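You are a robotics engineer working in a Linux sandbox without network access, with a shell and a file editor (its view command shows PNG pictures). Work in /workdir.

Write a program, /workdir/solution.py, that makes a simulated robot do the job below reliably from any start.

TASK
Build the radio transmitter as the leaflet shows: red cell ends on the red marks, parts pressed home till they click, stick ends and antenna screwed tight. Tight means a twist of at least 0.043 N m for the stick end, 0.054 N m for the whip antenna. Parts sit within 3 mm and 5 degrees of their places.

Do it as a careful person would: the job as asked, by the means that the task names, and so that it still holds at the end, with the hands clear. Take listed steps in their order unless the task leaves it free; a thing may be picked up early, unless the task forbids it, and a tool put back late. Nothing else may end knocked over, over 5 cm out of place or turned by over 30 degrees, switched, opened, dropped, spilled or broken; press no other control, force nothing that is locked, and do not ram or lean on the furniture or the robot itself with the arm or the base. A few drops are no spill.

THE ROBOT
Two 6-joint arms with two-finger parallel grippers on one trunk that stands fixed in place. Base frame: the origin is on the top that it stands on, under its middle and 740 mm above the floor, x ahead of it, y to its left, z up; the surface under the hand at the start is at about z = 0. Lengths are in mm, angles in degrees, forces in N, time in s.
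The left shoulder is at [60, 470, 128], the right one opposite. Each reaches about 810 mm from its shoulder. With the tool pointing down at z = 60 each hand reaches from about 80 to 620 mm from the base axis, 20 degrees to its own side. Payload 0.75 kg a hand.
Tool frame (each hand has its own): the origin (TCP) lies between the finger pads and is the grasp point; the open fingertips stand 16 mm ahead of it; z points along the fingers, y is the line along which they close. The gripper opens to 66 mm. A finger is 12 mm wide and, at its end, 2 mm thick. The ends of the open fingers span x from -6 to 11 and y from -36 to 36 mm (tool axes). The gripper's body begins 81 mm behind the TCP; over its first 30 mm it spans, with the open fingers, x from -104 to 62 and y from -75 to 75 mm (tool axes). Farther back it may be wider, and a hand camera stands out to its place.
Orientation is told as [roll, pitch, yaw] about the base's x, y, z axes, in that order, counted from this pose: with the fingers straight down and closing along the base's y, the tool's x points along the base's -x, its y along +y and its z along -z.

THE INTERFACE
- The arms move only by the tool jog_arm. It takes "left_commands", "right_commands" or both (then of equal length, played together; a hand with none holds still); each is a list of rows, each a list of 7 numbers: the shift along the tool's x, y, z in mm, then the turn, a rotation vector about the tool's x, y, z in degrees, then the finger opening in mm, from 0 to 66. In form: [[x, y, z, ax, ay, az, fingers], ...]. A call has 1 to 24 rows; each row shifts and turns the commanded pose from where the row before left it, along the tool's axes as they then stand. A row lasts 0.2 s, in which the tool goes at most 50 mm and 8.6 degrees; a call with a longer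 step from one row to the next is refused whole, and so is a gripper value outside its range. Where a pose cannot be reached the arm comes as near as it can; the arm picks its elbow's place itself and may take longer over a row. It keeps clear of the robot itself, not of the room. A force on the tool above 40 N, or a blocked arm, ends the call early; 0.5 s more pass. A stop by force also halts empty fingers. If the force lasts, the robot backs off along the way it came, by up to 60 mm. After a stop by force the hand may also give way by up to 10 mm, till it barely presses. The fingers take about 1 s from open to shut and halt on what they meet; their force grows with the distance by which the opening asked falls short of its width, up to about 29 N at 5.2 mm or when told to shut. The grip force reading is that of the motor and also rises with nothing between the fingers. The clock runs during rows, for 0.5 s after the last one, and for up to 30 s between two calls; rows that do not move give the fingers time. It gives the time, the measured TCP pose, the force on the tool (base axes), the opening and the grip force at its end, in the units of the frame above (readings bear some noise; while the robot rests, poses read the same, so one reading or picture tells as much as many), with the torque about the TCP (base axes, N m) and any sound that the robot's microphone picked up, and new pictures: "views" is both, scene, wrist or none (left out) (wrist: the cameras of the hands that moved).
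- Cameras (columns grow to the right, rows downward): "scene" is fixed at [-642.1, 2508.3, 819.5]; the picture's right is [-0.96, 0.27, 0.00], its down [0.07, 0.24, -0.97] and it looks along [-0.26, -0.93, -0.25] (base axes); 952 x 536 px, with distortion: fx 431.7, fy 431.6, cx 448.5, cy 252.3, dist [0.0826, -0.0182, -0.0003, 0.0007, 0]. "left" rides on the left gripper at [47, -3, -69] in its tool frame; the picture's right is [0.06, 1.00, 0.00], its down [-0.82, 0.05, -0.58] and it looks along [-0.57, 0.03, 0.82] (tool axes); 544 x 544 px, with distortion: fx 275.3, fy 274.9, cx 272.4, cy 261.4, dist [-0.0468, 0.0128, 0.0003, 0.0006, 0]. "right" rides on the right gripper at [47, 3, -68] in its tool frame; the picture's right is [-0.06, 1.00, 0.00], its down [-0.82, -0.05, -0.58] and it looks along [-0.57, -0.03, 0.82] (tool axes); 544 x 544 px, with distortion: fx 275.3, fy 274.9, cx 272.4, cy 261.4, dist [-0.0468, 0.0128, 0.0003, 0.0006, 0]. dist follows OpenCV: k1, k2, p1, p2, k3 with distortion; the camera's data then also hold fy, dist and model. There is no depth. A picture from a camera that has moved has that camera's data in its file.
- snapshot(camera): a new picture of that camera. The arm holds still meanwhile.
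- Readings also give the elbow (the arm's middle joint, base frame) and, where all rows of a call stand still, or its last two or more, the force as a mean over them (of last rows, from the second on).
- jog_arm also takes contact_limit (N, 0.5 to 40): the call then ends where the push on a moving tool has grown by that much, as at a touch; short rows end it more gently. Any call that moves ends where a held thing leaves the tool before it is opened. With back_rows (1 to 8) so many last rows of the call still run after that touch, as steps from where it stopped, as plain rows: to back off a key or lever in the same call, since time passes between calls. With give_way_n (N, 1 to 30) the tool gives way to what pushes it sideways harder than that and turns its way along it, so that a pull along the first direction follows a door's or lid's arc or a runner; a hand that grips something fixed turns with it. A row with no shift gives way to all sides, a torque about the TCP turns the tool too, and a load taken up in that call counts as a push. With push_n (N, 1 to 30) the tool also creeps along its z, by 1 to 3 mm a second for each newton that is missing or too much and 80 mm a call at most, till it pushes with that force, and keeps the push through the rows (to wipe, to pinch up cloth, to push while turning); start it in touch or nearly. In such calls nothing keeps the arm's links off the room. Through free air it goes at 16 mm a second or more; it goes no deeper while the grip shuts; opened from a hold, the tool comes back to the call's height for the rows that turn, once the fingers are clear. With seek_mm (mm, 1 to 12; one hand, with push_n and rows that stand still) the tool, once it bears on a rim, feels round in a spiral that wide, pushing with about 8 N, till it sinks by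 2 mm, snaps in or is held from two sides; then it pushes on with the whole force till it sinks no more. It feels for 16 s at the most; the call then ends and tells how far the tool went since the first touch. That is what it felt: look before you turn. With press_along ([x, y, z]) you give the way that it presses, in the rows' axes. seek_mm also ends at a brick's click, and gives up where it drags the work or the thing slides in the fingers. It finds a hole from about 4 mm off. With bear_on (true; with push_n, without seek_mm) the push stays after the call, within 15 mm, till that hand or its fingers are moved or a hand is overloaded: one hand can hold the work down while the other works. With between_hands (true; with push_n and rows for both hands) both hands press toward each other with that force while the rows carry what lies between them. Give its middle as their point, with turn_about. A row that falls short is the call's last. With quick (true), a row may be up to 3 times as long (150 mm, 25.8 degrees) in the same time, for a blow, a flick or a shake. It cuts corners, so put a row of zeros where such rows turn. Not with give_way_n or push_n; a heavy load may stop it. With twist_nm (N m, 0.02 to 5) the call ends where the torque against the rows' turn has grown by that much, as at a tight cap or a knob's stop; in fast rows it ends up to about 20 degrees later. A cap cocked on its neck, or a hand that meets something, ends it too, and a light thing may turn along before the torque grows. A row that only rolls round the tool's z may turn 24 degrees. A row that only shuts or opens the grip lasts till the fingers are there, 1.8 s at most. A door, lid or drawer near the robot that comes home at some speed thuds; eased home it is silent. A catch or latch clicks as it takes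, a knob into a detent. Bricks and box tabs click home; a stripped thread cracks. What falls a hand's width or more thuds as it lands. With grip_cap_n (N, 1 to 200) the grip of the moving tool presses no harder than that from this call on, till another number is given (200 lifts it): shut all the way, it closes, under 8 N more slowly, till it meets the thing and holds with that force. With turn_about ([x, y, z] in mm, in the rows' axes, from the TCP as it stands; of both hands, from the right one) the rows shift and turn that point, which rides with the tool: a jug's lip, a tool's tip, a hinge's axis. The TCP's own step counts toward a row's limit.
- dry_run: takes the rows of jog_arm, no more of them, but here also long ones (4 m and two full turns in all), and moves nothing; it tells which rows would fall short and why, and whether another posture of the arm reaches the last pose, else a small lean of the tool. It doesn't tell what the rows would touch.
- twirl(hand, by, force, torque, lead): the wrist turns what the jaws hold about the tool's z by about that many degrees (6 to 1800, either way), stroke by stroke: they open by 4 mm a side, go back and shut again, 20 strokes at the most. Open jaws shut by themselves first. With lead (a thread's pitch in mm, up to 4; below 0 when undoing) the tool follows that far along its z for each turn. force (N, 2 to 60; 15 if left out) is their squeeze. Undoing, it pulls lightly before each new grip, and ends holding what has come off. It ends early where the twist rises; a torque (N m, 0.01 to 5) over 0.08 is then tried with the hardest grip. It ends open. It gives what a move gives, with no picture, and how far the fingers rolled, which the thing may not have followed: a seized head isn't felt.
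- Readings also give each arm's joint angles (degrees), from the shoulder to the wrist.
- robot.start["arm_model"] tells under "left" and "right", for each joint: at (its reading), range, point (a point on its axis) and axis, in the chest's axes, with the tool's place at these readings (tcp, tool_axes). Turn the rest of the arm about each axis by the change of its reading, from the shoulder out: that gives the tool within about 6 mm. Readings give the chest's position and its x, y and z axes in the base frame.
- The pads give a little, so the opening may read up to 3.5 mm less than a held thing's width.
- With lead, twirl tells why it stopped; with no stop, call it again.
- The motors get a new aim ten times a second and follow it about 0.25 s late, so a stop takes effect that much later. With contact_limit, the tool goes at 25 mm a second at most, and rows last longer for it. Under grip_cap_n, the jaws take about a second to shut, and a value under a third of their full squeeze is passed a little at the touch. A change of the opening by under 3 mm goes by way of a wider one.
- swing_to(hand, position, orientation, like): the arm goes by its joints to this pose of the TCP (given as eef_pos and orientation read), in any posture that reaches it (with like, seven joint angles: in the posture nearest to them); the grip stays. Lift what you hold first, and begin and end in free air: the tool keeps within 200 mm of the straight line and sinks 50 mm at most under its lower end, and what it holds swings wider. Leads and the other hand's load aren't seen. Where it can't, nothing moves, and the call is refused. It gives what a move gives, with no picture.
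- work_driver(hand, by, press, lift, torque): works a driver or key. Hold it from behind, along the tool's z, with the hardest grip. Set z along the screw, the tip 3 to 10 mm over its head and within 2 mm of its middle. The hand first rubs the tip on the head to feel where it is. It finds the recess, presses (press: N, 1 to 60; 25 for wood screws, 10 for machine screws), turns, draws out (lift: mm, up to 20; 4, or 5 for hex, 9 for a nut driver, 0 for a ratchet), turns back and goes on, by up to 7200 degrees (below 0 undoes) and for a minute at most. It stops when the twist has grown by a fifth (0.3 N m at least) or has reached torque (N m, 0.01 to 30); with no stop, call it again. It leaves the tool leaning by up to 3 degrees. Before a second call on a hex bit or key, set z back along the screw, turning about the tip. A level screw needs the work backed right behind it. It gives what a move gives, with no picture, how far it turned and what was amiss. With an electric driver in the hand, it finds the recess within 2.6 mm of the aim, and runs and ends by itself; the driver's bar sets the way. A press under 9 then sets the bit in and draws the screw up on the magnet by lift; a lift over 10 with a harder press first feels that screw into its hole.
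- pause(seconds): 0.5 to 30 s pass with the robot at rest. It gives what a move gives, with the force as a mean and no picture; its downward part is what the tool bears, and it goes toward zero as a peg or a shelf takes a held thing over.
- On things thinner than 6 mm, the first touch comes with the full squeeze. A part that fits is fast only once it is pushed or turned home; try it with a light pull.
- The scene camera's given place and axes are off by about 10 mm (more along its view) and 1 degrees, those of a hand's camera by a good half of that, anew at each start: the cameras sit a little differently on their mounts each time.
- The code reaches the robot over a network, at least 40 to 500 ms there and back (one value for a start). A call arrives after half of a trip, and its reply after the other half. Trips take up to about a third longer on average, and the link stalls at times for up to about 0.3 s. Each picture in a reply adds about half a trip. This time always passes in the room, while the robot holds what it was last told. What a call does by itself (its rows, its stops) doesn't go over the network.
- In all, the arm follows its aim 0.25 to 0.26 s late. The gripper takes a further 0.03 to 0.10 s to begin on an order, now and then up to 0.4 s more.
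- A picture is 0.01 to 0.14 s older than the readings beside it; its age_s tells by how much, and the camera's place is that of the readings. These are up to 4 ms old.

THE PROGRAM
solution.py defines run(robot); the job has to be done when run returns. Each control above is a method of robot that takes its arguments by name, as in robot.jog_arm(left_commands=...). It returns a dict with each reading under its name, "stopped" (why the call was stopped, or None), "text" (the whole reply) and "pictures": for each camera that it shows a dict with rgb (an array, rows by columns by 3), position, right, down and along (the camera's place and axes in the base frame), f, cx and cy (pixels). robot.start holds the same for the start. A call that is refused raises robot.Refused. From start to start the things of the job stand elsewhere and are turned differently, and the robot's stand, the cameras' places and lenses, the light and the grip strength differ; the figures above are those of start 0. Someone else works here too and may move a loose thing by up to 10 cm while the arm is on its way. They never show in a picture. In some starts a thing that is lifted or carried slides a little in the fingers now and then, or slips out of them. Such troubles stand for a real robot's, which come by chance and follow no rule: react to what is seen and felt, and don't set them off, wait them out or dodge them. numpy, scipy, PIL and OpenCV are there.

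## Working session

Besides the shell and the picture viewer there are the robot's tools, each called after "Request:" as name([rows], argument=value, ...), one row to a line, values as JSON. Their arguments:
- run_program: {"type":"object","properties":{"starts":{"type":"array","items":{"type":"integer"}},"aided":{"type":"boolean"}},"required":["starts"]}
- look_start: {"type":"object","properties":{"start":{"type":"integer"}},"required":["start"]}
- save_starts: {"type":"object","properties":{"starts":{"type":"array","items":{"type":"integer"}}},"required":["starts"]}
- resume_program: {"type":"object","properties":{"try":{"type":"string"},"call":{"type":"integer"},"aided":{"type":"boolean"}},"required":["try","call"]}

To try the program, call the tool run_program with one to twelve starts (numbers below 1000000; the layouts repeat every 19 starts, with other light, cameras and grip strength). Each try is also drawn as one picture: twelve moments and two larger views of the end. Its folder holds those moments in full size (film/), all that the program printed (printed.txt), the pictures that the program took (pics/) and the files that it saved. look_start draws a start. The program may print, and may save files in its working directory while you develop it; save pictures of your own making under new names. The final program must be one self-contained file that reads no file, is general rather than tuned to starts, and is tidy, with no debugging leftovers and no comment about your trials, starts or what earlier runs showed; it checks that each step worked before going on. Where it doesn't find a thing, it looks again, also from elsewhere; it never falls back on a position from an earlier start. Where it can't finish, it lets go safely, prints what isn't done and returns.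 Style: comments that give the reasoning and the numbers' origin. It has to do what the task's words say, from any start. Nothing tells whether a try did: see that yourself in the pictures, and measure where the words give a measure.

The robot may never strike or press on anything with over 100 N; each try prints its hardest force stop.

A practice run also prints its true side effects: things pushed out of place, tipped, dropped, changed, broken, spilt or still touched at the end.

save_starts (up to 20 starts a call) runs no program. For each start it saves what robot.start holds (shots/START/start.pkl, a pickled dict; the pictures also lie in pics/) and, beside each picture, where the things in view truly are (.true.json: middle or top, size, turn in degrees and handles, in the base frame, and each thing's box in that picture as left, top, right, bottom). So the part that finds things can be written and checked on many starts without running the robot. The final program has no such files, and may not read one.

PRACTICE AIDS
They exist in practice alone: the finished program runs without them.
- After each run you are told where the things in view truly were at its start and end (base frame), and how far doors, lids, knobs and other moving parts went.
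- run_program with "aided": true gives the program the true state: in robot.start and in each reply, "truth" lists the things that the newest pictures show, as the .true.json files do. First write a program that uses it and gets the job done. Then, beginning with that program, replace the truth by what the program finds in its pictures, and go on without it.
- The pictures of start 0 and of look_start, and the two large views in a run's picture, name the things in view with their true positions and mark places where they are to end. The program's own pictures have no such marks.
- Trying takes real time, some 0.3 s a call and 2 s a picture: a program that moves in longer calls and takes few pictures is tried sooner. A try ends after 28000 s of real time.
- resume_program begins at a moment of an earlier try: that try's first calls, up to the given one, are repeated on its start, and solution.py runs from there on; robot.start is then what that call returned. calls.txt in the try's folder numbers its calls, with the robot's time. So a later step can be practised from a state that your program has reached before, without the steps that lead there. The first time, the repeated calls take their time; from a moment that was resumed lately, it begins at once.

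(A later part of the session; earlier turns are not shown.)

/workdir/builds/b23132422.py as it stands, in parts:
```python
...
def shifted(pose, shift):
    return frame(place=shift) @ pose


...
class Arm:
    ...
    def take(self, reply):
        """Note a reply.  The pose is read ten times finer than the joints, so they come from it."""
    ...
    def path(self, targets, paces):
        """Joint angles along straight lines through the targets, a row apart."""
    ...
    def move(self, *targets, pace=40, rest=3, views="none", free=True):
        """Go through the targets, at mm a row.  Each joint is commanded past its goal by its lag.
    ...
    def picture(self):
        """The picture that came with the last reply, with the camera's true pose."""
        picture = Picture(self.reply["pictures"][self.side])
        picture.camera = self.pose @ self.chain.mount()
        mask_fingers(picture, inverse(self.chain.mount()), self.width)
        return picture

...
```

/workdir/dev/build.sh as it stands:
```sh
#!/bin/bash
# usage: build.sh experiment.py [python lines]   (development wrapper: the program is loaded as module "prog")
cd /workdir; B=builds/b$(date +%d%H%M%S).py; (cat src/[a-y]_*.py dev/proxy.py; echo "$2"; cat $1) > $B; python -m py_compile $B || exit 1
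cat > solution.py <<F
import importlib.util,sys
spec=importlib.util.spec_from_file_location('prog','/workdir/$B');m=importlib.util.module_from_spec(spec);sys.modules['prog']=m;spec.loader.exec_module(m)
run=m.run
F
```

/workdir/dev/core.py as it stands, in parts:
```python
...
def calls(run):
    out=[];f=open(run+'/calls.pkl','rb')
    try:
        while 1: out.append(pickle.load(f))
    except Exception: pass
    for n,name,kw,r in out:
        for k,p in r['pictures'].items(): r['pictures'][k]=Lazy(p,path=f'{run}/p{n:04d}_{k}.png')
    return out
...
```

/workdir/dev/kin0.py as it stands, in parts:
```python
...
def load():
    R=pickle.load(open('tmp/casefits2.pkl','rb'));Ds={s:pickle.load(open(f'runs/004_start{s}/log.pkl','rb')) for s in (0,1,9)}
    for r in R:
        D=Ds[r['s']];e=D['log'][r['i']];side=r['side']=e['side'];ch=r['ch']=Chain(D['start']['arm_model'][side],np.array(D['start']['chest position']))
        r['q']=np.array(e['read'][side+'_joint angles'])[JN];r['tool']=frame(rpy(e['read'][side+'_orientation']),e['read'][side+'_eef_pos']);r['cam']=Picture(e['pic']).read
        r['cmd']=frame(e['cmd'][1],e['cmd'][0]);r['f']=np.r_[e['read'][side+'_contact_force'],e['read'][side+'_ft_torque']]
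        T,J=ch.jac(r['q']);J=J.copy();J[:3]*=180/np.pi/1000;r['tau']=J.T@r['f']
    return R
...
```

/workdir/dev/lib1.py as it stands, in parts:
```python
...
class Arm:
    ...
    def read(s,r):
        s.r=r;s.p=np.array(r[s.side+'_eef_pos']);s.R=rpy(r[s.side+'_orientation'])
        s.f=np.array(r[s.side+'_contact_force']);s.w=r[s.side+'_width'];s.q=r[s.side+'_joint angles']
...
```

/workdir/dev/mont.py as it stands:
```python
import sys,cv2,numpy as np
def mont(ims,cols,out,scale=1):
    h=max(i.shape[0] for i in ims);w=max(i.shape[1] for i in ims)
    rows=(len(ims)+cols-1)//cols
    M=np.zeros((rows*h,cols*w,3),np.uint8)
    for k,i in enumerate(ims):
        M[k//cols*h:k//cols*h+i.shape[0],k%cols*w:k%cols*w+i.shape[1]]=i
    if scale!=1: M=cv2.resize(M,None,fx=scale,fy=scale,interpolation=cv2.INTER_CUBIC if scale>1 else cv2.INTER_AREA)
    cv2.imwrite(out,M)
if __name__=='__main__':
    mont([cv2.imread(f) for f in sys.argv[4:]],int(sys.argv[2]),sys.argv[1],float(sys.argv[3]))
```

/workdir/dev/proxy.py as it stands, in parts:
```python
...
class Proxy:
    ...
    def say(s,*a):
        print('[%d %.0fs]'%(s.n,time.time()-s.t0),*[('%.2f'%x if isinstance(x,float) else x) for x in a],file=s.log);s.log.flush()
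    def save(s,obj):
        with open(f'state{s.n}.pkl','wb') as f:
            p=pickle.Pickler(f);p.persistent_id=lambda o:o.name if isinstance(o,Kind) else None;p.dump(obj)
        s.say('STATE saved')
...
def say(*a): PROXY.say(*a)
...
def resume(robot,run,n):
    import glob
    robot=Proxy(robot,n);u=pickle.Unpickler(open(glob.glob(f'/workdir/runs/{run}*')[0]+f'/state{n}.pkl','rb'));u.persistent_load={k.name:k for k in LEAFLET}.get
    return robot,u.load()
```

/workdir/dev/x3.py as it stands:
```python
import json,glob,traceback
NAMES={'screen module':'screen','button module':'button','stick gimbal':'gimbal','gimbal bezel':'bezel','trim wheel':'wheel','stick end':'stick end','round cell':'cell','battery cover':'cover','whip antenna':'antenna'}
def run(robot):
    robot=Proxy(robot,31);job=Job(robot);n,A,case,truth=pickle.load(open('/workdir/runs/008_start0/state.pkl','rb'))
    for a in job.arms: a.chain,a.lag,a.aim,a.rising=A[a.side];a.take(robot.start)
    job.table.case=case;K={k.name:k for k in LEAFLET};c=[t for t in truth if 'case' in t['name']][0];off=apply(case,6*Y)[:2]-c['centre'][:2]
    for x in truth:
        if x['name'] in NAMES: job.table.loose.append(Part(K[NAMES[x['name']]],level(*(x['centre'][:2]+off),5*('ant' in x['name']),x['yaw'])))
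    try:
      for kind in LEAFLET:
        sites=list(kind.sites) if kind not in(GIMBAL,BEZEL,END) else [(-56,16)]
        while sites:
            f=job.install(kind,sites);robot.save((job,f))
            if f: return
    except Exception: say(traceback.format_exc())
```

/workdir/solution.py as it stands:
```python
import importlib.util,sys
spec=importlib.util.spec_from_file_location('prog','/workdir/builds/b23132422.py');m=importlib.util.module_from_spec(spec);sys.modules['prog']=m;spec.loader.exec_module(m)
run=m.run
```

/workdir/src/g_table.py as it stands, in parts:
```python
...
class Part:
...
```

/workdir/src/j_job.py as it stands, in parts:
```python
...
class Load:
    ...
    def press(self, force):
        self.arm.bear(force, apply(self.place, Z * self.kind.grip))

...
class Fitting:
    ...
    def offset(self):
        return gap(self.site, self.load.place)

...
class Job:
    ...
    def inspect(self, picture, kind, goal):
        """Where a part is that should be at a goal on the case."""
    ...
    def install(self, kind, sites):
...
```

Request:
resume_program(try="008_start0", call=31, aided=true)

```text
start 0: the program crashed; ended at 81 s after 0 calls; force stops 0; side effects: none; picture: runs/014_start0/film.png
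truly, at the start (base frame, mm): transmitter case middle [334.0, 50.0, 20.0], turned -90.0 degrees; stick gimbal middle [489.0, 283.0, 23.0], turned -86.0 degrees; screen module middle [235.0, 196.0, 11.0], turned -81.0 degrees; gimbal bezel middle [310.0, 246.0, 8.0], turned 152.0 degrees; stick end middle [468.0, 207.0, 8.0], turned -179.0 degrees; button module middle [211.0, -307.0, 14.0], turned 172.0 degrees; trim wheel middle [507.0, -55.0, 8.0], turned 178.0 degrees; round cell middle [102.0, -30.0, 9.0], turned -158.0 degrees; gimbal bezel middle [98.0, 92.0, 8.0], turned -10.0 degrees; stick end middle [393.0, -71.0, 8.0], turned -162.0 degrees; button module middle [364.0, -212.0, 14.0], turned -86.0 degrees; trim wheel middle [437.0, -215.0, 8.0], turned -92.0 degrees; round cell middle [219.0, -5.0, 9.0], turned -114.0 degrees; battery cover middle [444.0, -28.0, 11.0], turned -97.0 degrees; whip antenna middle [490.0, -190.0, 48.0], turned -90.0 degrees; drone battery middle [290.0, -280.0, 11.0], turned -84.0 degrees
truly, at the end (base frame, mm): transmitter case middle [334.0, 50.0, 20.0], turned -90.0 degrees; stick gimbal middle [489.0, 283.0, 23.0], turned -86.0 degrees; stick gimbal middle [171.0, 247.0, 23.0], turned 12.0 degrees; screen module middle [235.0, 196.0, 11.0], turned -81.0 degrees; gimbal bezel middle [310.0, 246.0, 8.0], turned 152.0 degrees; stick end middle [468.0, 207.0, 8.0], turned -179.0 degrees; button module middle [211.0, -307.0, 14.0], turned 172.0 degrees; trim wheel middle [507.0, -55.0, 8.0], turned 178.0 degrees; round cell middle [102.0, -30.0, 9.0], turned -158.0 degrees; gimbal bezel middle [98.0, 92.0, 8.0], turned -10.0 degrees; stick end middle [393.0, -71.0, 8.0], turned -162.0 degrees; button module middle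 [364.0, -212.0, 14.0], turned -86.0 degrees; trim wheel middle [437.0, -215.0, 8.0], turned -92.0 degrees; round cell middle [219.0, -5.0, 9.0], turned -114.0 degrees; battery cover middle [444.0, -28.0, 11.0], turned -97.0 degrees; whip antenna middle [490.0, -190.0, 48.0], turned -90.0 degrees
Traceback (most recent call last):
  File "/workdir/builds/b23132422.py", line 1364, in run
    robot=Proxy(robot,31);job=Job(robot);n,A,case,truth=pickle.load(open('/workdir/runs/008_start0/state.pkl','rb'))
                              ~~~^^^^^^^
  File "/workdir/builds/b23132422.py", line 1212, in __init__
    self.arms = [Arm(robot, side) for side in ("left", "right")]
                 ~~~^^^^^^^^^^^^^
  File "/workdir/builds/b23132422.py", line 695, in __init__
    self.robot, self.side, self.chain = robot, side, Chain(robot.start, side)
                                                     ~~~~~^^^^^^^^^^^^^^^^^^^
  File "/workdir/builds/b23132422.py", line 572, in __init__
    self.given_mount = inverse(read_pose(start, side)) @ Picture(start["pictures"][side]).read_pose
                                                                 ~~~~~~~~~~~~~~~~~^^^^^^
KeyError: 'left'
```

```bash
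cd /workdir; python - <<'E'
p='dev/x3.py';s=open(p).read()
s=s.replace("robot=Proxy(robot,31);job=Job(robot);","robot=Proxy(robot,31);st=robot.start;robot.start=pickle.load(open('/workdir/shots/0/start.pkl','rb'));job=Job(robot);robot.start=st;")
s=s.replace("    for x in truth:\n","    for x in truth+[dict(name='stick gimbal',centre=[171,247],yaw=12)]:\n").replace("sites=list(kind.sites) if kind not in(GIMBAL,BEZEL,END) else [(-56,16)]","sites=list(kind.sites)")
open(p,'w').write(s)
E
dev/build.sh dev/x3.py
```

```text
(no output)
```

Request:
resume_program(try="008_start0", call=31, aided=true)

```text
start 0: the program ran to its end; ended at 642 s after 291 calls; force stops 0; side effects: tx tip0 is still touched; picture: runs/015_start0/film.png
truly, at the start (base frame, mm): transmitter case middle [334.0, 50.0, 20.0], turned -90.0 degrees; stick gimbal middle [489.0, 283.0, 23.0], turned -86.0 degrees; screen module middle [235.0, 196.0, 11.0], turned -81.0 degrees; gimbal bezel middle [310.0, 246.0, 8.0], turned 152.0 degrees; stick end middle [468.0, 207.0, 8.0], turned -179.0 degrees; button module middle [211.0, -307.0, 14.0], turned 172.0 degrees; trim wheel middle [507.0, -55.0, 8.0], turned 178.0 degrees; round cell middle [102.0, -30.0, 9.0], turned -158.0 degrees; gimbal bezel middle [98.0, 92.0, 8.0], turned -10.0 degrees; stick end middle [393.0, -71.0, 8.0], turned -162.0 degrees; button module middle [364.0, -212.0, 14.0], turned -86.0 degrees; trim wheel middle [437.0, -215.0, 8.0], turned -92.0 degrees; round cell middle [219.0, -5.0, 9.0], turned -114.0 degrees; battery cover middle [444.0, -28.0, 11.0], turned -97.0 degrees; whip antenna middle [490.0, -190.0, 48.0], turned -90.0 degrees; drone battery middle [290.0, -280.0, 11.0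], turned -84.0 degrees
truly, at the end (base frame, mm): transmitter case middle [323.0, 52.0, 20.0], turned -89.0 degrees; stick gimbal middle [333.0, 107.0, 43.0], turned -179.0 degrees; stick gimbal middle [334.0, -4.0, 43.0], turned 0.0 degrees; screen module middle [329.0, 52.0, 31.0], turned -90.0 degrees; gimbal bezel middle [333.0, 108.0, 38.0], turned 90.0 degrees; stick end middle [334.0, 107.0, 70.0], turned 115.0 degrees; button module middle [376.0, 130.0, 33.0], turned -90.0 degrees; trim wheel middle [376.0, 94.0, 38.0], turned -150.0 degrees; gimbal bezel middle [334.0, -4.0, 38.0], turned -89.0 degrees; button module middle [377.0, -26.0, 33.0], turned -89.0 degrees; trim wheel middle [377.0, 10.0, 38.0], turned -59.0 degrees; battery cover middle [275.0, 51.0, 31.0], turned -90.0 degrees; whip antenna middle [490.0, -190.0, 48.0], turned -90.0 degrees; top deck middle [316.0, -360.0, 16.0], turned -90.0 degrees; drone battery middle [290.0, -280.0, 11.0], turned -84.0 degrees; flight controller middle [380.0, -280.0, 4.0], turned -102.0 degrees
```

```bash
cd /workdir; grep -v "STATE" runs/015_start0/log.txt | cut -c1-175 | head -135
```

```text
[31 0s] PLAN screen [242.24 195.45] left 0 0 0.00  [ 0. 12.] 0.00
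[33 5s]    part 0.93 213.12 [-0.32 -0.83  0.69 -0.21  0.58 -0.11]
[36 10s]    down [0.69 0.11 0.16]
[38 14s]    held 0.90 250.68 change [ 0.14 -0.03 -0.24  0.36 -0.12  0.06] vs ideal [ 0.33 -0.03  0.58  0.36 -0.12  0.06] w 33.00
[39 19s]    held 0.84 234.41 change [ 0.34  0.1  -0.27  0.33 -0.65  0.11] vs ideal [ 0.67  0.07  0.31  0.7  -0.76  0.17] w 33.00
[39 19s]    case 0.92 235.67 [ 0.05  0.03  0.13 -0.01 -0.16 -0.03] sd [0.03 0.02 0.05 0.02]
[39 19s]   seen offset [-1.78  1.23 43.96  0.38 -0.17  0.21]
[40 23s]    held 0.84 234.02 change [-0.01 -0.02  0.01 -0.04  0.02 -0.05] vs ideal [ 0.66  0.05  0.32  0.66 -0.74  0.12] w 33.00
[40 23s]    case 0.90 236.48 [ 0.    0.01 -0.05 -0.   -0.17 -0.01] sd [0.03 0.02 0.04 0.02]
[40 23s]   seen offset [-0.54  0.26 33.73  0.05 -0.11 -0.11]
[41 25s]    peck [-0.4  -0.55 28.1  -0.13  0.3  -0.11]
[42 26s]    lower to 23.10 [-0.2  -0.35 26.9  -0.13  0.3  -0.11] F [-2.1  3.   6.8]
[43 29s]    held 0.83 228.78 change [-0.09 -0.04  0.06 -0.12  0.16  0.01] vs ideal [ 0.57  0.01  0.38  0.54 -0.58  0.12] w 33.00
[43 29s]    case 0.83 222.15 [-0.4  -0.33  0.08  0.04 -0.14  0.02] sd [0.02 0.02 0.03 0.02]
[43 29s]   seen offset [ 0.11 -0.14 26.62 -0.29  0.44 -0.12]
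[45 34s]    held 0.83 231.51 change [ 0.04  0.02 -0.03  0.04 -0.08 -0.01] vs ideal [ 0.61  0.03  0.35  0.58 -0.66  0.12] w 33.00
[45 35s]    case 0.85 226.52 [-0.06 -0.42 -0.07 -0.01 -0.12  0.04] sd [0.03 0.02 0.03 0.02]
[45 35s]   seen offset [-0.07  0.13 29.64 -0.29  0.44  0.04]
[46 38s]    peck [-0.24  0.08 26.85 -0.21  0.23  0.04]
[47 40s]    lower to 21.85 [-0.08  0.33 25.35 -0.11  0.12  0.04] F [-0.2  1.1  8.9]
[47 40s]   ENTERED screen 1
[48 43s]    press 8 [-0.08  0.33 25.15 -0.11  0.12  0.04] F [ 0.3 -1.   6.7] 
[49 45s]    press 16 [-0.27  0.23 24.75 -0.11  0.12  0.04] F [ 4.  -2.3 10.7] 
[50 47s]    * jog_arm None ['heard: snap']
[50 47s]    press 24 [-0.49  0.35 20.44 -0.1   0.23 -0.26] F [ 4.9 -8.2 18.6] snap
[50 47s]   SNAP screen
[53 54s]    case 0.76 324.75 [-0.38  0.02 -0.28 -0.02 -0.09 -0.01] sd [0.03 0.02 0.05 0.02]
[53 54s]   LEFT AT screen 0.89 189.34 [-0.12 -0.45  0.74 -0.94  0.46 -0.45]
[53 56s] PLAN button [ 371.24 -212.55] right 90 0 0.09  [78. 59.] 0.00
[55 64s]    part 0.91 58.32 [ 1.11  0.55  0.76 -0.11 -0.06  0.28]
[58 69s]    down [0.85 0.16 0.32]
[60 73s]    held 0.88 58.55 change [ 0.03  0.3  -0.97 -0.07 -0.25  0.01] vs ideal [ 0.03 -0.03 -0.01 -0.07 -0.25  0.01] w 14.90
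[61 77s]    held 0.60 39.17 change [ 0.01 -0.05 -0.23 -0.62 -0.06  0.09] vs ideal [ 0.04 -0.08 -0.24 -0.69 -0.31  0.09] w 14.90
[61 77s]    case 0.90 299.68 [ 0.2  -0.01 -0.03 -0.16 -0.08  0.06] sd [0.05 0.05 0.1  0.03]
[61 77s]   seen offset [ 1.75 -2.15 44.89 -0.65 -0.31  0.03]
[62 81s]    held 0.80 49.64 change [ 0.03 -1.25 -0.78 -3.81 -0.07 -0.12] vs ideal [ 0.08 -1.34 -1.   -4.5  -0.39 -0.04] w 14.90
[62 81s]    case 0.88 246.18 [-0.06 -0.07 -0.03 -0.11 -0.09  0.01] sd [0.05 0.05 0.11 0.04]
[62 81s]   seen offset [ 0.67 -1.73 32.14 -4.32 -0.37 -0.09]
[63 84s]    held 0.72 47.89 change [-0.12  1.94 -0.27  4.11  0.22 -0.23] vs ideal [-0.04  0.57 -1.42 -0.39 -0.18 -0.26] w 14.90
[63 85s]    case 0.88 223.62 [ 0.44  0.37 -0.04 -0.09 -0.09 -0.33] sd [0.04 0.06 0.11 0.05]
[63 85s]   seen offset [ 0.04  1.36 26.04  3.34 -0.35  0.14]
[64 88s]    held 0.79 49.28 change [ 0.04 -1.27  0.1  -3.01 -0.03 -0.07] vs ideal [-0.01 -0.69 -1.31 -3.4  -0.2  -0.33] w 14.90
[64 88s]    case 0.88 239.44 [ 0.42 -0.4   0.08 -0.13 -0.08 -0.08] sd [0.05 0.05 0.11 0.04]
[64 88s]   seen offset [ 1.39 -1.17 30.38 -3.39 -0.13  0.22]
[65 91s]    peck [ 0.19  0.01 23.07 -0.04 -0.39 -0.06]
[66 94s]    lower to 18.50 [ 0.01  0.08 22.35  0.27  0.11  0.07] F [0.8 1.7 4.3]
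[66 94s]   ENTERED button 0
[67 97s]    press 8 [ 0.05  0.13 22.27  0.36  0.2   0.07] F [-1.3 -1.8  4.6] 
[68 100s]    press 16 [ 0.56 -0.16 20.14  0.36  0.01  0.07] F [5.1 5.6 7. ] 
[69 103s]    * jog_arm None ['heard: snap']
[69 103s]    press 24 [ 0.89 -0.05 18.05  0.55 -0.09 -0.03] F [ 6.   6.9 17.3] snap
[69 103s]   SNAP button
[72 110s]    case 0.86 325.16 [ 0.26  0.09  0.36 -0.28 -0.1  -0.36] sd [0.04 0.05 0.09 0.03]
[72 110s]   LEFT AT button 0.69 43.51 [-0.15 -1.53  2.38  0.05  0.6  -0.05]
[72 111s] PLAN button [ 218.24 -307.55] right 270 0 9.01 relay [180.  45.] 180.00
[73 116s]    part 0.82 53.29 [-1.67  2.03  1.07  0.06  0.    0.06]
[76 122s]    down [0.77 0.39 0.17]
[78 126s]    held 0.75 48.75 change [ 0.01 -0.29 -0.1  -0.38 -0.01 -0.17] vs ideal [ 0.01 -0.71  0.5  -0.38 -0.01 -0.17] w 14.90
[79 132s]    held 0.83 52.05 change [-0.03 -0.39 -1.33  1.22  0.25  0.1 ] vs ideal [-0.02 -1.11 -0.83  0.84  0.24 -0.07] w 14.90
[81 136s]    lower to -3.97 [ 1.1  -0.34 -0.42 -0.56 -0.05  0.15] F [0.2 4.5 4.7]
[84 142s]    part 0.78 51.22 [ 0.06  0.22 -0.28  0.04 -0.05 -0.8 ]
[84 142s] PLAN button [178.84  45.12] left 90 0 0.01  [-78.  59.] 0.00
[86 151s]    part 0.87 68.83 [-0.34 -0.52  0.53 -0.1   0.01  0.34]
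[89 155s]    down [0.71 0.9  0.25]
[91 160s]    held 0.70 61.93 change [-0.14  0.43 -0.9   0.07  0.65  0.1 ] vs ideal [-0.14  0.07 -0.68  0.07  0.65  0.1 ] w 14.90
[92 168s]    held 0.82 68.93 change [ 0.03  0.17 -0.93 -1.33  0.24  0.31] vs ideal [-0.12  0.24 -1.6  -1.26  0.89  0.42] w 14.90
[92 168s]    case 0.87 174.60 [-0.21  0.44 -0.04  0.02  0.   -0.03] sd [0.05 0.05 0.11 0.04]
[92 168s]   seen offset [ 0.39 -0.79 46.32 -1.71  0.31  0.33]
[93 172s]    held 0.72 61.18 change [-0.1   0.13 -0.23  0.01  0.28  0.21] vs ideal [-0.23  0.37 -1.84 -1.25  1.17  0.62] w 14.90
[93 172s]    case 0.86 133.80 [ 0.07  0.14 -0.25 -0.04  0.01  0.1 ] sd [0.04 0.06 0.1  0.05]
[93 172s]   seen offset [-0.71  0.71 33.43  0.14  0.15  0.05]
[94 175s]    held 0.72 60.84 change [ 0.14  0.2  -0.18  0.23 -0.28  0.1 ] vs ideal [-0.1   0.57 -2.03 -1.02  0.89  0.73] w 14.90
[94 175s]    case 0.83 134.80 [ 0.08 -0.04 -0.44 -0.03  0.01 -0.07] sd [0.04 0.06 0.1  0.05]
[94 175s]   seen offset [-0.17  0.21 33.43  0.24 -0.22  0.22]
[95 179s]    peck [-0.07  0.53 28.29  0.07  0.01 -0.28]
[96 181s]    lower to 23.29 [-0.03  0.42 26.29  0.05 -0.01  0.32] F [0.9 0.4 4.2]
[97 183s]    lower to 21.29 [-0.06  0.68 24.    0.16 -0.11  0.02] F [-2.1  3.5  6.2]
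[98 185s]    lower to 19.00 [-0.01  0.68 23.79  0.16 -0.01 -0.08] F [-0.5  1.8  7.9]
[98 185s]   ENTERED button 0
[99 188s]    press 8 [-0.02  0.68 23.69  0.17 -0.   -0.18] F [ 0.3 -0.1  3.6] 
[100 191s]    press 16 [-0.2   0.58 22.49  0.16 -0.01 -0.08] F [ 4.  -3.6  7. ] 
[101 193s]    * jog_arm None ['heard: snap']
[101 193s]    press 24 [-0.63  0.03 19.17  0.07  0.1  -0.08] F [ 6.5 -7.1 18.6] snap
[101 193s]   SNAP button
[104 201s]    case 0.85 219.00 [-0.1  -0.66 -0.39  0.04 -0.05  0.14] sd [0.04 0.05 0.11 0.04]
[104 201s]   LEFT AT button 0.72 53.40 [ 0.43  0.09  0.71  0.01 -0.96 -0.47]
[104 201s] PLAN wheel [ 444.24 -215.55] right 120 -10 1.00  [42. 59.] 30.00
[106 207s]    part 0.98 37.45 [ 0.83  0.73  1.24  0.07  0.02 -0.  ]
[109 212s]    down [0.12 0.53 0.36]
[111 217s]    held 0.91 24.51 change [-0.17  0.38 -0.52  0.64  0.22 -0.  ] vs ideal [-0.02  0.12 -0.57  0.64  0.22 -0.  ] w 15.70
[112 223s]    held 0.89 23.97 change [-0.12  0.17 -0.31 -0.14 -0.23  0.  ] vs ideal [-0.15  0.3  -0.89  0.5  -0.02 -0.  ] w 15.70
[112 223s]    case 0.81 387.80 [-0.08  0.06 -0.24  0.33  0.05  0.04] sd [0.04 0.04 0.05 0.03]
[112 223s]   seen offset [ 1.43 -0.31 55.08 -0.26 -0.14 -0.17]
[113 226s]    held 0.86 23.23 change [ 0.1  -0.08  0.14  0.36  0.08 -0.  ] vs ideal [-0.05  0.21 -0.74  0.86  0.07 -0.  ] w 15.70
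[113 226s]    case 0.73 318.80 [ 0.35 -0.23  0.16  0.27 -0.01 -0.05] sd [0.04 0.04 0.06 0.03]
[113 226s]   seen offset [-0.76  0.3  42.82  0.17 -0.04  0.09]
[114 229s]    held 0.86 23.19 change [ 0.   -0.01 -0.02 -0.15 -0.21  0.  ] vs ideal [-0.05  0.2  -0.76  0.71 -0.15 -0.  ] w 15.70
[114 229s]    case 0.72 309.96 [-0.27  0.08 -0.1   0.21  0.03 -0.08] sd [0.04 0.04 0.06 0.03]
[114 229s]   seen offset [-0.23 -0.84 42.41 -0.17 -0.32  0.08]
[115 232s]    held 0.87 23.40 change [ 0.04 -0.01  0.02 -0.06 -0.14  0.  ] vs ideal [-0.    0.19 -0.74  0.65 -0.29 -0.  ] w 15.70
[115 232s]    case 0.75 325.42 [-0.09 -0.1  -0.48  0.29 -0.02  0.24] sd [0.04 0.05 0.06 0.03]
[115 232s]   seen offset [ 1.   -0.67 43.21 -0.37 -0.22 -0.33]
[116 235s]    peck [-0.45  0.11 36.71  0.15  0.27  0.21]
[117 239s]    * jog_arm None ['heard: snap']
[117 239s]    lower to 31.71 [-0.1   0.34 30.8   0.25 -0.11  0.07] F [1.7 0.1 2.8]
[118 242s]    lower to 28.50 [-0.19  0.39 30.7   0.25 -0.11 -0.03] F [-1.3 -0.6  8.7]
[118 242s]   ENTERED wheel 0
[118 242s]   SNAP wheel
[121 250s]    case 0.81 424.54 [ 0.23  0.04 -0.35  0.22  0.04 -0.29] sd [0.04 0.04 0.05 0.03]
[121 250s]   LEFT AT wheel 0.99 38.00 [ 0.13 -0.07  1.14  0.04  0.38 -0.  ]
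[121 250s] PLAN wheel [514.24 -55.55] right 210 -20 5.22  [-42.  59.] -60.00
[122 253s]    part 0.97 38.91 [-0.05  0.16  1.22 -0.05  0.07 -0.  ]
[125 257s]    down [0.54 0.04 0.12]
[127 261s]    held 0.90 23.57 change [ 0.03  0.   -0.19  0.7  -0.94 -0.  ] vs ideal [-0.08 -0.06  0.42  0.7  -0.94 -0.  ] w 15.80
[128 266s]    held 0.90 23.43 change [-0.22 -0.2  -0.2  -0.42  0.69 -0.  ] vs ideal [-0.29 -0.25  0.22  0.27 -0.25 -0.  ] w 15.80
[128 266s]    case 0.89 278.80 [-0.19 -0.64  0.03  0.06 -0.23 -0.08] sd [0.05 0.03 0.08 0.03]
[128 266s]   seen offset [ 0.94 -0.97 62.42 -1.01  1.33  0.5 ]
[129 269s]    held 0.93 24.53 change [-0.19 -0.15 -0.12 -0.57  0.8  -0.  ] vs ideal [-0.48 -0.41  0.09 -0.29  0.56 -0.  ] w 15.80
[129 269s]    case 0.87 276.32 [-0.29  0.06  0.55  0.1  -0.26 -0.02] sd [0.04 0.03 0.06 0.02]
[129 269s]   seen offset [-0.02  0.81 40.43 -0.4   0.64 -0.11]
[130 272s]    held 0.94 24.80 change [-0.03  0.01 -0.01 -0.07  0.17 -0.  ] vs ideal [-0.51 -0.39  0.08 -0.37  0.73 -0.  ] w 15.80
[130 272s]    case 0.90 282.97 [ 0.06  0.12  0.4   0.09 -0.21 -0.05] sd [0.05 0.03 0.06 0.03]
[130 272s]   seen offset [-0.44  1.04 43.58  0.    0.22 -0.12]
[131 275s]    held 0.91 23.98 change [-0.07 -0.05 -0.06 -0.12 -0.01 -0.  ] vs ideal [-0.59 -0.45  0.03 -0.49  0.72 -0.  ] w 15.80
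[131 275s]    case 0.90 286.16 [ 0.02 -0.11  0.32  0.08 -0.21 -0.03] sd [0.04 0.03 0.06 0.02]
[131 275s]   seen offset [ 0.18  0.53 41.08  0.17 -0.3  -0.1 ]
[132 278s]    peck [ 1.31  0.5  37.9   0.04 -0.26 -0.06]
[133 281s]    * jog_arm None ['heard: snap']
[133 281s]    lower to 32.90 [ 0.54  0.8  30.69  0.51 -0.12  0.01] F [0.2 0.4 0.2]
[133 281s]   ENTERED wheel 0
[133 281s]   SNAP wheel
[136 290s]    case 0.87 371.68 [ 2.03 -0.76  0.25  0.07 -0.16 -0.37] sd [0.04 0.03 0.06 0.03]
[136 290s]   LEFT AT wheel 0.96 35.71 [ 0.07  0.14  0.83 -0.66  0.47 -0.  ]
[136 290s] PLAN cell [226.24  -5.55] right 180 0 0.00  [ 40. -42.] 0.00
[137 294s]    part 0.75 71.52 [ 0.17  1.32 -0.81 -0.    0.7   0.03]
```

```bash
cd /workdir; grep -v "STATE" runs/015_start0/log.txt | tail -n +136 | grep -v -E "   case|   down|   part|\* jog" | sed -E 's/change \[[^]]*\] vs ideal//; s/ +/ /g; s/\[ /[/g; s/^\[([0-9]+) [0-9]+s\]/\1/' | grep -v held | cut -c1-120
```

```text
145 seen offset [-2.22 -2.45 48.65 -0.13 1.16 -0.31]
146 seen offset [-0.6 -1.37 37.11 -0.1 0.45 0.16]
147 seen offset [0.09 -0.29 35.04 0.02 0.38 -0.25]
148 peck [1.95 -0.08 29.75 -0.07 -0.53 0.14]
149 lower to 24.75 [-0.3 0.79 28.42 0.23 0.07 0.17] F [-1. -0.9 5.5]
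150 seen offset [-0.17 0.93 28.49 0.24 -3.13 0.06]
152 seen offset [-0.11 0.01 37.74 0.41 -1.8 0.48]
153 seen offset [-0.51 0.41 35.1 -0.1 0.04 -0.14]
154 peck [0.97 0.46 29.71 0.2 -0.16 -0.14]
155 lower to 24.71 [-0.09 0.62 28.16 0.4 0.25 -0.14] F [1.1 0.7 5.7]
156 seen offset [0.4 0.89 28.03 0.34 -2.18 -0.48]
158 seen offset [0.54 -0.8 34.44 -0.02 -2.34 0.06]
159 seen offset [-0.93 -0.2 36.02 0.06 0.05 0.25]
160 seen offset [-0.69 0.67 35.85 0.08 0.13 -0.1 ]
161 peck [-0.69 0.47 30.7 -0.02 -0.07 -0.19]
162 lower to 25.70 [-0.88 0.32 28.34 0.09 0.22 0.11] F [1.9 1.4 6.5]
163 lower to 23.34 [-1.32 0.55 28.06 0.19 0.32 0.2 ] F [0.3 1. 7.5]
164 seen offset [1.6 0.82 27.84 0.04 -8.76 0.45]
165 SEEK cell
166 seen offset [1.92 -0.07 40.34 -0.16 0.43 0.46]
167 seen offset [0.19 0.78 37.12 0.02 0.13 0.02]
168 seen offset [-0.82 0.47 36.29 0.2 -0.05 0.05]
169 after seek [-4.15 0.85 26.95 0.04 1.06 -0.48]
171 press 8 [-3.48 -0.5 26.91 -0.16 0.86 -0.43] F [1.2 2.5 5.2] 
172 press 16 [-1.74 -1.42 25.45 -0.36 0.46 -0.29] F [6.2 12.3 10.3] 
173 press 24 [3.34 -3.84 20.04 -1.16 -0.94 0.09] F [5.1 10.4 14.2] 
174 press 31 [4.27 -4.09 20.24 -1.05 -1.05 0.36] F [8.1 17.8 21.8] snap
174 SNAP cell
177 LEFT AT cell 0.54 49.20 [-1.43 -0.06 0.37 0.01 2.84 0.1 ]
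177 PLAN cell [109.24 -30.55] left 180 10 2.25 [-40. -42.] 0.00
188 seen offset [-1.04 1.14 52.72 0.28 -0.37 0.26]
189 seen offset [1.51 1.86 37.54 0.19 0.05 -0.19]
190 seen offset [-0.11 -1.03 36.12 -0.28 -0.18 -0.08]
191 seen offset [-0.38 0.55 36. 0.24 0.13 -0.44]
192 peck [-0.55 0.56 30.18 0.03 0.14 0.14]
193 lower to 25.18 [-0.55 0.38 26.66 0.14 0.23 -0.05] F [0.5 2. 4.6]
194 lower to 21.66 [-0.27 0.57 25.7 0.14 -0.06 -0.35] F [-1.2 4.2 7.2]
194 ENTERED cell 0
195 press 8 [-0.5 0.37 25.48 0.14 0.04 -0.35] F [0.3 -1.8 0.2] 
196 press 16 [-1.13 0.04 25.35 0.05 0.15 -0.36] F [3.7 -8.5 7.1] 
197 press 24 [-3.61 -1.69 20.99 -0.39 0.79 -0.42] F [6.9 -9.1 12.5] snap
197 SNAP cell
200 LEFT AT cell 0.65 71.99 [-0.24 -0.14 0.61 0.04 0.63 -0.34]
200 PLAN cover [451.24 -28.55] right 180 -10 1.11 [0. -42.] 0.00
210 seen offset [-10.47 1.53 51.19 -0.08 1.29 -0.21]
211 seen offset [-0.19 1.69 40.24 -0.08 -0.09 -0.4 ]
212 seen offset [-0.22 -0.33 39.16 -0.01 -0.33 -0.22]
213 seen offset [0.16 -0.4 39.14 0.18 -0.31 0.1 ]
214 peck [1.06 0.27 34.29 0.19 -0.12 0.11]
215 lower to 29.29 [0.3 -0.06 31.35 0.1 0.18 0.13] F [-1.3 0.7 4.6]
216 lower to 26.35 [0.1 -0.55 25.75 -0.11 -0.11 0.05] F [0.6 -0.4 0.4]
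217 lower to 20.75 [-0.24 -0.21 20.97 -0.1 -0.01 0.06] F [0.4 1.1 1.5]
217 ENTERED cover 0
218 press 8 [0.52 -0.6 19.24 -0.11 -0.11 0.06] F [2.6 8. 6.3] 
219 press 16 [1.43 -1.3 18.24 -0.1 -0.12 0.27] F [6.9 13.4 14.2] snap
219 SNAP cover
222 LEFT AT cover 0.54 82.49 [1.01 0.14 12.82 -0.09 0.77 -0.08]
222 PLAN gimbal [178.24 246.45] left 270 0 1.78 [56. 16.] 90.00
230 seen offset [-1.86 -2.02 41.5 0.2 0.62 -0.37]
231 seen offset [-0.79 0.57 25.4 0.35 0.22 -0.86]
232 seen offset [-0.04 -0.65 30.95 0.23 0.26 0.4 ]
233 peck [-0.59 0.68 20.24 0.34 0.22 -0.4 ]
234 lower to 18.50 [-0.55 0.62 20.24 0.23 0.13 -0.3 ] F [3.2 -7.8 2.4]
234 ENTERED gimbal 0
235 press 8 [-0.41 0.7 20.06 0.02 0.05 -0.2 ] F [1.5 -3.4 11.2] 
236 press 16 [-0.31 0.78 20.07 -0.19 -0.13 -0.21] F [4.8 -7.5 18. ] 
237 press 24 [-0.25 1.18 20.38 -0.4 -0.22 -0.31] F [0.1 0.4 19. ] 
238 press 31 [-0.1 1.32 20.19 -0.5 -0.31 -0.31] F [4.9 -6.7 30.2] 
238 NO SNAP gimbal
241 LEFT AT gimbal 0.96 143.71 [-0.46 0.54 0.79 0.45 0.13 -0.06]
241 PLAN gimbal [496.24 282.45] left 90 -10 2.00 [-56. 16.] -90.00
248 seen offset [-3.12 -2.12 45.28 -0.18 -0.42 0.04]
249 seen offset [-1.21 -1.24 33.29 -0.89 -0.62 0.19]
250 seen offset [0. -1.97 31.4 -0.33 -0.14 0.46]
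251 seen offset [-0.19 3.29 33.77 1.18 0.35 -0.06]
252 peck [-0.55 0.64 28.35 0.18 0.22 -0. ]
253 lower to 23.35 [-0.47 0.42 24.24 0.09 0.32 0.01] F [0.8 -1.5 1.9]
254 lower to 19.24 [-0.54 0.55 20.23 0.08 0.32 0.11] F [0.5 -0.5 7. ]
254 ENTERED gimbal 0
255 press 8 [-0.34 0.45 20.14 0.09 0.32 0.21] F [2.3 -2.5 7.5] 
256 press 16 [0.11 0.15 20.13 0.08 0.22 0.3 ] F [3.5 -6. 11.9] 
257 press 24 [0.17 -0.04 20.04 0.09 0.31 0.31] F [8.7 -9.7 15.4] 
258 press 31 [0.16 -0.35 19.83 0.08 0.32 0.21] F [12.5 -16.1 24.8] 
258 NO SNAP gimbal
261 LEFT AT gimbal 0.87 127.55 [0.63 -0.25 0.27 -0.3 -0.31 0.31]
261 PLAN bezel [317.24 245.45] left 180 -10 5.31 [-56. 16.] 180.00
268 seen offset [1.4 -1.89 57.67 0.48 -0.7 0.41]
269 seen offset [0.53 -0.78 42.34 0.15 -0.14 -0.05]
270 seen offset [0.41 0.31 41.54 0.19 -0.03 -0.03]
271 peck [-1.41 1.05 38.49 -0.09 0.2 0.02]
272 lower to 33.49 [-1.15 0.66 35.08 -0.08 0.29 0.12] F [1.8 -0.1 1.9]
273 lower to 30.08 [-1.14 0.69 30.86 -0.09 0.19 0.02] F [1.3 -0.5 0.9]
274 lower to 28.50 [-1.14 0.59 30.36 -0.09 0.19 0.02] F [0.2 -0.7 3.3]
274 ENTERED bezel 0
275 press 8 [-0.51 0.93 29.45 0.01 0.09 0.3 ] F [4.8 -4.2 4. ] snap
275 SNAP bezel
278 LEFT AT bezel 0.67 156.36 [0.47 0.08 -0.15 0.26 -0.75 0.15]
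278 PLAN bezel [105.24 91.45] right 0 10 7.37 [56. 16.] 0.00
287 seen offset [0.75 -0.48 58.57 0.24 1.1 0.14]
288 seen offset [-0.81 1.8 46.19 -0.02 0.05 -0.31]
289 seen offset [-0.14 0.79 43.29 0.18 -0.04 0.07]
290 peck [-0.1 -0.73 38.83 -0.11 -0.14 0.21]
291 lower to 33.83 [-0.01 -0.05 34.58 -0.01 0.16 0.11] F [0.4 1. 1.8]
292 lower to 29.58 [-0.38 0.03 31.48 0.18 0.06 0.08] F [1.3 0.7 3.3]
293 lower to 28.50 [-0.48 -0.07 31.08 0.18 0.06 0.09] F [1. 0.7 3.9]
293 ENTERED bezel 0
294 press 8 [-0.12 -0.26 30.3 0.19 0.16 0.09] F [5.8 8.8 7.1] snap
294 SNAP bezel
297 LEFT AT bezel 0.75 118.69 [-0.25 0.04 1.03 0.32 -2.69 0.26]
297 PLAN stick end [475.24 206.45] left 150 0 0.00 [-56. 16.] -150.00
309 seen offset [0.97 0.63 80.21 -1.47 -2.46 -0.26]
310 seen offset [-0.3 0.05 68.51 -0.18 0.04 0.06]
311 peck [0.32 0.4 62.98 0.19 -0.1 -0.15]
312 lower to 57.98 [-1.26 0.74 62.57 0.09 0.45 -0.04] F [0.7 -0.2 14.6]
313 seen offset [-0.99 0.27 62.82 -1.94 -2.81 -0.1 ]
315 seen offset [-0.62 0.21 69.63 -0.51 -0.78 -0.24]
316 peck [-0.32 0.05 63. 0.14 -0.15 -0.06]
317 lower to 58.00 [-1.74 0.29 62.5 0.09 0.49 0.09] F [-1. 1. 14.1]
318 seen offset [-0.82 -0.14 63.11 -2.16 -2.81 -0.2 ]
320 seen offset [-0.46 -0.62 65.76 -0.6 -0.99 -0.5 ]
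321 peck [-0.08 -1.55 61.47 0.19 0.03 0.07]
322 lower to 56.47 [-0.6 -1.25 60.54 0.04 0.5 0.25] F [-1. 4.1 15.8]
322 ENTERED stick end 2
```

```bash
cd /workdir; cat > dev/x4.py <<'E'
import traceback
def run(robot):
    robot,(job,f)=resume(robot,'015',322);a=f.arm;load=f.load
    try:
        load.press(3);say('pressed',f.offset())
        for k in range(8):
            r=a.take(robot.twirl(hand=a.side,by=720,force=20,torque=0.07,lead=1.0));a.aim=None
            say('twirl',f.offset(),'w',a.width,'t',r['clock'],{k:v for k,v in r.items() if k not in('text','truth','pictures') and not k.startswith(('right','chest'))})
            if 'twist' in str(r['stopped']) or 'tight' in r['text']: break
        a.opening=24;a.move(shifted(a.pose,Z*17),shifted(a.pose,Z*35),pace=8,views='wrist');job.inspect(a.picture(),END,f.goal);job.table.fitted.append(Part(END,f.goal));robot.save((job,None))
        f=job.install(ANTENNA,[(0,59)]);robot.save((job,f))
    except Exception: say(traceback.format_exc())
E
dev/build.sh dev/x4.py
```

```text
(no output)
```

Request:
resume_program(try="015_start0", call=322, aided=true)

```text
start 0: the program ran to its end; ended at 896 s after 50 calls; force stops 0; side effects: tx aerial is still touched; picture: runs/016_start0/film.png
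truly, at the start (base frame, mm): transmitter case middle [334.0, 50.0, 20.0], turned -90.0 degrees; stick gimbal middle [489.0, 283.0, 23.0], turned -86.0 degrees; screen module middle [235.0, 196.0, 11.0], turned -81.0 degrees; gimbal bezel middle [310.0, 246.0, 8.0], turned 152.0 degrees; stick end middle [468.0, 207.0, 8.0], turned -179.0 degrees; button module middle [211.0, -307.0, 14.0], turned 172.0 degrees; trim wheel middle [507.0, -55.0, 8.0], turned 178.0 degrees; round cell middle [102.0, -30.0, 9.0], turned -158.0 degrees; gimbal bezel middle [98.0, 92.0, 8.0], turned -10.0 degrees; stick end middle [393.0, -71.0, 8.0], turned -162.0 degrees; button module middle [364.0, -212.0, 14.0], turned -86.0 degrees; trim wheel middle [437.0, -215.0, 8.0], turned -92.0 degrees; round cell middle [219.0, -5.0, 9.0], turned -114.0 degrees; battery cover middle [444.0, -28.0, 11.0], turned -97.0 degrees; whip antenna middle [490.0, -190.0, 48.0], turned -90.0 degrees; drone battery middle [290.0, -280.0, 11.0], turned -84.0 degrees
truly, at the end (base frame, mm): transmitter case middle [325.0, 50.0, 20.0], turned -91.0 degrees; stick gimbal middle [334.0, -6.0, 43.0], turned -1.0 degrees; screen module middle [331.0, 50.0, 31.0], turned -91.0 degrees; gimbal bezel middle [336.0, 109.0, 43.0], turned 89.0 degrees; button module middle [379.0, 128.0, 33.0], turned -92.0 degrees; trim wheel middle [379.0, 92.0, 38.0], turned -151.0 degrees; gimbal bezel middle [335.0, -6.0, 38.0], turned -91.0 degrees; battery cover middle [277.0, 51.0, 31.0], turned -91.0 degrees; whip antenna middle [378.0, 50.0, 75.0], turned 2.0 degrees; top deck middle [316.0, -360.0, 16.0], turned -90.0 degrees; drone battery middle [290.0, -280.0, 11.0], turned -84.0 degrees; transmitter leaflet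 middle [639.0, 50.0, 133.0], turned -90.0 degrees; flight controller middle [380.0, -280.0, 4.0], turned -102.0 degrees; quadcopter frame middle [365.0, -530.0, 36.0], turned -90.0 degrees; speed controller middle [445.0, -360.0, 4.0], turned 0.0 degrees; nose camera middle [457.0, -282.0, 11.0], turned -60.0 degrees
```

```bash
cd /workdir; cat > dev/lg.sh <<'E'
#!/bin/bash
# compact log: lg.sh run [exclude-regex]
grep -v "STATE" /workdir/runs/$1*/log.txt | grep -v -E "${2:-   case|   down|   part|   held|\* jog}" | sed -E 's/change \[[^]]*\] vs ideal//; s/ +/ /g; s/\[ /[/g; s/^\[([0-9]+) [0-9]+s\]/\1/' | cut -c1-${3:-130}
E
chmod +x dev/lg.sh; dev/lg.sh 016 "   case|   down|   part" 700
```

```text
323 pressed [-0.63 -1.11 60.64 0.04 0.5 0.15]
324 * twirl it has come off its thread and is still held ['heard: pop', 'fingers rolled: 520.0', 'strokes: 6', 'stopped: it has come off its thread and is still held']
324 twirl [0.65 -2.05 62.64 -16.78 12.11 -97.21] w 13.90 t 683.40 {'stopped': 'it has come off its thread and is still held', 'clock': 683.4, 'left_eef_pos': [335.8, 116.0, 77.8], 'left_orientation': [10.4, -0.3, 167.6], 'left_contact_force': [-1.4, 0.5, 3.7], 'left_ft_torque': [0.15, 0.04, 0.02], 'left_width': 13.9, 'left_gripper_force': 17.6, 'left_joint angles': [48.3, 18.6, 0.0, 94.8, 9.8, 61.1, -148.5], 'left_elbow': [161.0, 356.0, 393.2], 'heard': 'pop', 'fingers rolled': 520.0, 'strokes': 6}
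325 * twirl None ['fingers rolled: 720.0', 'strokes: 5']
325 twirl [3.59 -6.02 64.11 -16.13 11.59 -95.57] w 22.90 t 730.40 {'stopped': None, 'clock': 730.4, 'left_eef_pos': [337.7, 120.4, 79.4], 'left_orientation': [10.1, -0.9, 169.3], 'left_contact_force': [-2.3, 1.9, 0.1], 'left_mean force': [-1.75, 1.86, -0.85], 'left_ft_torque': [-0.1, -0.05, 0.03], 'left_width': 22.9, 'left_gripper_force': 0.3, 'left_joint angles': [47.7, 18.4, 0.0, 94.8, 9.8, 61.8, -147.2], 'left_elbow': [161.9, 357.9, 394.1], 'fingers rolled': 720.0, 'strokes': 5}
326 * twirl None ['fingers rolled: 720.0', 'strokes: 5']
326 twirl [5.46 -6.59 62.18 -15.85 11.41 -93.98] w 21.40 t 777.30 {'stopped': None, 'clock': 777.3, 'left_eef_pos': [337.2, 122.3, 77.5], 'left_orientation': [10.1, -1.2, 170.9], 'left_contact_force': [-1.0, 2.8, 0.1], 'left_mean force': [-1.9, 2.11, -0.82], 'left_ft_torque': [-0.11, -0.04, 0.06], 'left_width': 21.4, 'left_gripper_force': 0.0, 'left_joint angles': [47.6, 18.2, 0.0, 95.4, 9.8, 61.3, -145.8], 'left_elbow': [160.9, 359.0, 394.0], 'fingers rolled': 720.0, 'strokes': 5}
327 * twirl the twist at the wrist rose to the torque asked for ['fingers rolled: 196.0', 'strokes: 4', 'stopped: the twist at the wrist rose to the torque asked for']
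327 twirl [5.75 -5.76 61.71 5.59 -4.72 34.77] w 21.00 t 808.50 {'stopped': 'the twist at the wrist rose to the torque asked for', 'clock': 808.5, 'left_eef_pos': [336.9, 121.6, 77.2], 'left_orientation': [-7.2, -6.9, -57.0], 'left_contact_force': [0.5, -0.7, 0.8], 'left_mean force': [0.59, -0.56, 0.35], 'left_ft_torque': [0.06, 0.01, -0.01], 'left_width': 21.0, 'left_gripper_force': 0.1, 'left_joint angles': [47.8, 18.2, 0.0, 95.5, 9.4, 61.1, -13.9], 'left_elbow': [160.9, 359.0, 394.0], 'fingers rolled': 196.0, 'strokes': 4}
329 LEFT AT stick end 0.38 14.12 [0.55 -2.85 -8.3 0.78 -1.39 -0. ]
329 PLAN antenna [497.24 -190.55] right 120 0 9.00 relay [150. -45.] -30.00
337 held 0.87 59.57 [0.7 -0.39 1.08 0.88 0. -0. ] w 10.70
338 held 0.84 57.67 [1.11 -0.86 1.19 0.58 -0.25 0. ] w 10.70
340 lower to 0.90 [1.31 -0.29 0.68 -0.13 0.02 0.07] F [0.1 -0.1 6.1]
341 lower to -2.82 [1.28 -0.17 0.7 0.02 -0.23 0.09] F [-0.4 -1.6 10.8]
344 PLAN antenna [151.07 -44.87] left 300 0 0.00 [0. 59.] 90.00
355 held 0.90 60.63 [0.8 0.13 1.51 0.62 -0.53 -0. ] w 10.70
356 held 0.97 63.22 [0.42 0.77 1.75 0.88 -0.35 -0. ] w 10.70
356 seen offset [-0.91 -1.83 59.16 0.06 0.59 0.01]
357 held 0.98 65.62 [0.01 1.51 2.04 1.52 0. -0.01] w 10.70
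357 seen offset [-0.16 2.22 40.46 0.6 0.65 -0.1 ]
358 held 0.97 63.86 [-0.4 2.16 2.31 2.04 0.34 -0.01] w 10.70
358 seen offset [-0.37 1.69 40.49 1.06 0.18 -0.1 ]
359 held 0.97 65.04 [-0.62 2.52 2.46 2.32 0.52 -0.01] w 10.70
359 seen offset [-0.64 -0.44 41.2 0.53 0.36 -0.27]
360 peck [0.88 -1.35 40.11 -0.47 -0.34 -0.06]
361 lower to 35.11 [1.11 -1.6 40.12 -0.56 -0.38 -0.06] F [-0.1 0.2 9.9]
362 held 0.78 46.90 [-0.81 2.66 2.51 1.29 0.23 0. ] w 10.70
362 seen offset [0.86 -1.86 39.98 -1.68 -0.54 -0.07]
364 held 0.86 48.84 [-0.87 2.74 2.54 1.04 0.1 0. ] w 10.70
364 seen offset [-0.06 0.25 42.6 -0.23 -0.15 0.11]
365 peck [0.68 -2.27 39.45 -0.54 -0.42 0.01]
366 lower to 34.45 [0.61 -2.12 39.55 -0.63 -0.46 -0.09] F [-0.7 -0.5 6.9]
367 held 0.82 50.50 [-0.65 2.68 2.51 2.26 0.4 -0.01] w 10.70
367 seen offset [0.76 -1.85 39.5 0.36 0.02 -0.25]
369 held 0.88 53.51 [-0.67 2.73 2.53 2.21 0.36 -0. ] w 10.70
369 seen offset [1.76 -1.92 46.06 -0.66 -0.75 0.05]
370 held 0.87 52.55 [-0.71 2.8 2.56 2.41 0.47 -0.01] w 10.70
370 seen offset [0.37 -0.24 45.05 0.15 0.06 0.28]
371 peck [-0.31 2.28 33.78 0.56 0.36 0.18]
372 lower to 28.78 [-0.24 2.18 33.79 0.38 0.26 -0.12] F [-1.5 3.4 17.2]
372 ENTERED antenna 2
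```

```bash
cd /workdir; ls runs/016_start0/film; python - <<'E'
import sys;sys.path.insert(0,'/workdir/dev')
from core import *
C=calls('/workdir/runs/016_start0')
for n,name,kw,r in C[:3]: print(n,name,kw,'\n',[l for l in r['text'].split('\n') if not l.startswith(('truth','right','chest'))])
ims=[cv2.resize(cv2.imread(f'/workdir/runs/{r}_start0/p{n:04d}_left.png')[20:330,117:427],(420,420),interpolation=cv2.INTER_CUBIC) for r,n in (('015',310),('015',320),('016',329),('016',357),('016',362),('016',370))]
mont(ims,3,'/workdir/tmp/a.png')
E
```

```text
00_79s.png
01_102s.png
02_132s.png
03_157s.png
04_198s.png
05_246s.png
06_307s.png
07_385s.png
08_475s.png
09_557s.png
10_730s.png
11_896s.png
322 start {} 
 ['clock: 642.2', 'left_eef_pos: [336.0, 113.9, 75.8]', 'left_orientation: [-1.6, -10.8, -92.6]', 'left_contact_force: [-2.7, 3.9, 15.5]', 'left_mean force: [-1.54, 4.21, 15.65]', 'left_ft_torque: [0.04, 0.04, 0.02]', 'left_width: 12.2', 'left_gripper_force: 29.3', 'left_joint angles: [48.4, 18.6, 0.0, 95.2, 10.0, 59.9, -49.0]', 'left_elbow: [161.0, 356.0, 393.2]', "left joints allow a turn about the tool's z of: [120.0, -220.0]"]
323 jog_arm {'left_commands': [[-0.2511523968853453, 0.45049848858275254, -3.144781343868445, -0.16409399477836067, -0.2883657522220526, -0.04827508384061731, 0.0], [-0.25173828300872003, 0.4437695333139118, -3.1441546218711665, -0.16468220931056865, -0.2880700014995395, -0.04736672491366452, 0.0], [-0.2523562595870601, 0.43700824342124633, -3.1435005889526195, -0.16527041467205691, -0.2877712094254492, -0.04645366016976175, 0.0], [0.0, 0.0, 0.0, 0.0, 0.0, 0.0, 0.0], [0.0, 0.0, 0.0, 0.0, 0.0, 0.0, 0.0], [0.0, 0.0, 0.0, 0.0, 0.0, 0.0, 0.0]], 'views': 'none', 'real': 4.644794702529907, 'at': 0.01645040512084961} 
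 ['clock: 644.1', 'left_eef_pos: [335.9, 114.0, 75.9]', 'left_orientation: [-1.6, -10.8, -92.7]', 'left_contact_force: [-0.3, 0.8, 5.8]', 'left_mean force: [-0.31, 0.73, 6.05]', 'left_ft_torque: [-0.09, -0.18, 0.0]', 'left_width: 12.2', 'left_gripper_force: 28.9', 'left_joint angles: [48.4, 18.6, 0.0, 95.2, 10.0, 59.9, -49.1]', 'left_elbow: [161.0, 356.0, 393.2]', "left joints allow a turn about the tool's z of: [120.0, -220.0]"]
324 twirl {'hand': 'left', 'by': 720, 'force': 20, 'torque': 0.07, 'lead': 1.0, 'real': 57.65977430343628, 'at': 4.6653687953948975} 
 ['clock: 683.4', 'left_eef_pos: [335.8, 116.0, 77.8]', 'left_orientation: [10.4, -0.3, 167.6]', 'left_contact_force: [-1.4, 0.5, 3.7]', 'left_ft_torque: [0.15, 0.04, 0.02]', 'left_width: 13.9', 'left_gripper_force: 17.6', 'left_joint angles: [48.3, 18.6, 0.0, 94.8, 9.8, 61.1, -148.5]', 'left_elbow: [161.0, 356.0, 393.2]', 'heard: pop', 'fingers rolled: 520.0', 'strokes: 6', 'stopped: it has come off its thread and is still held']
```

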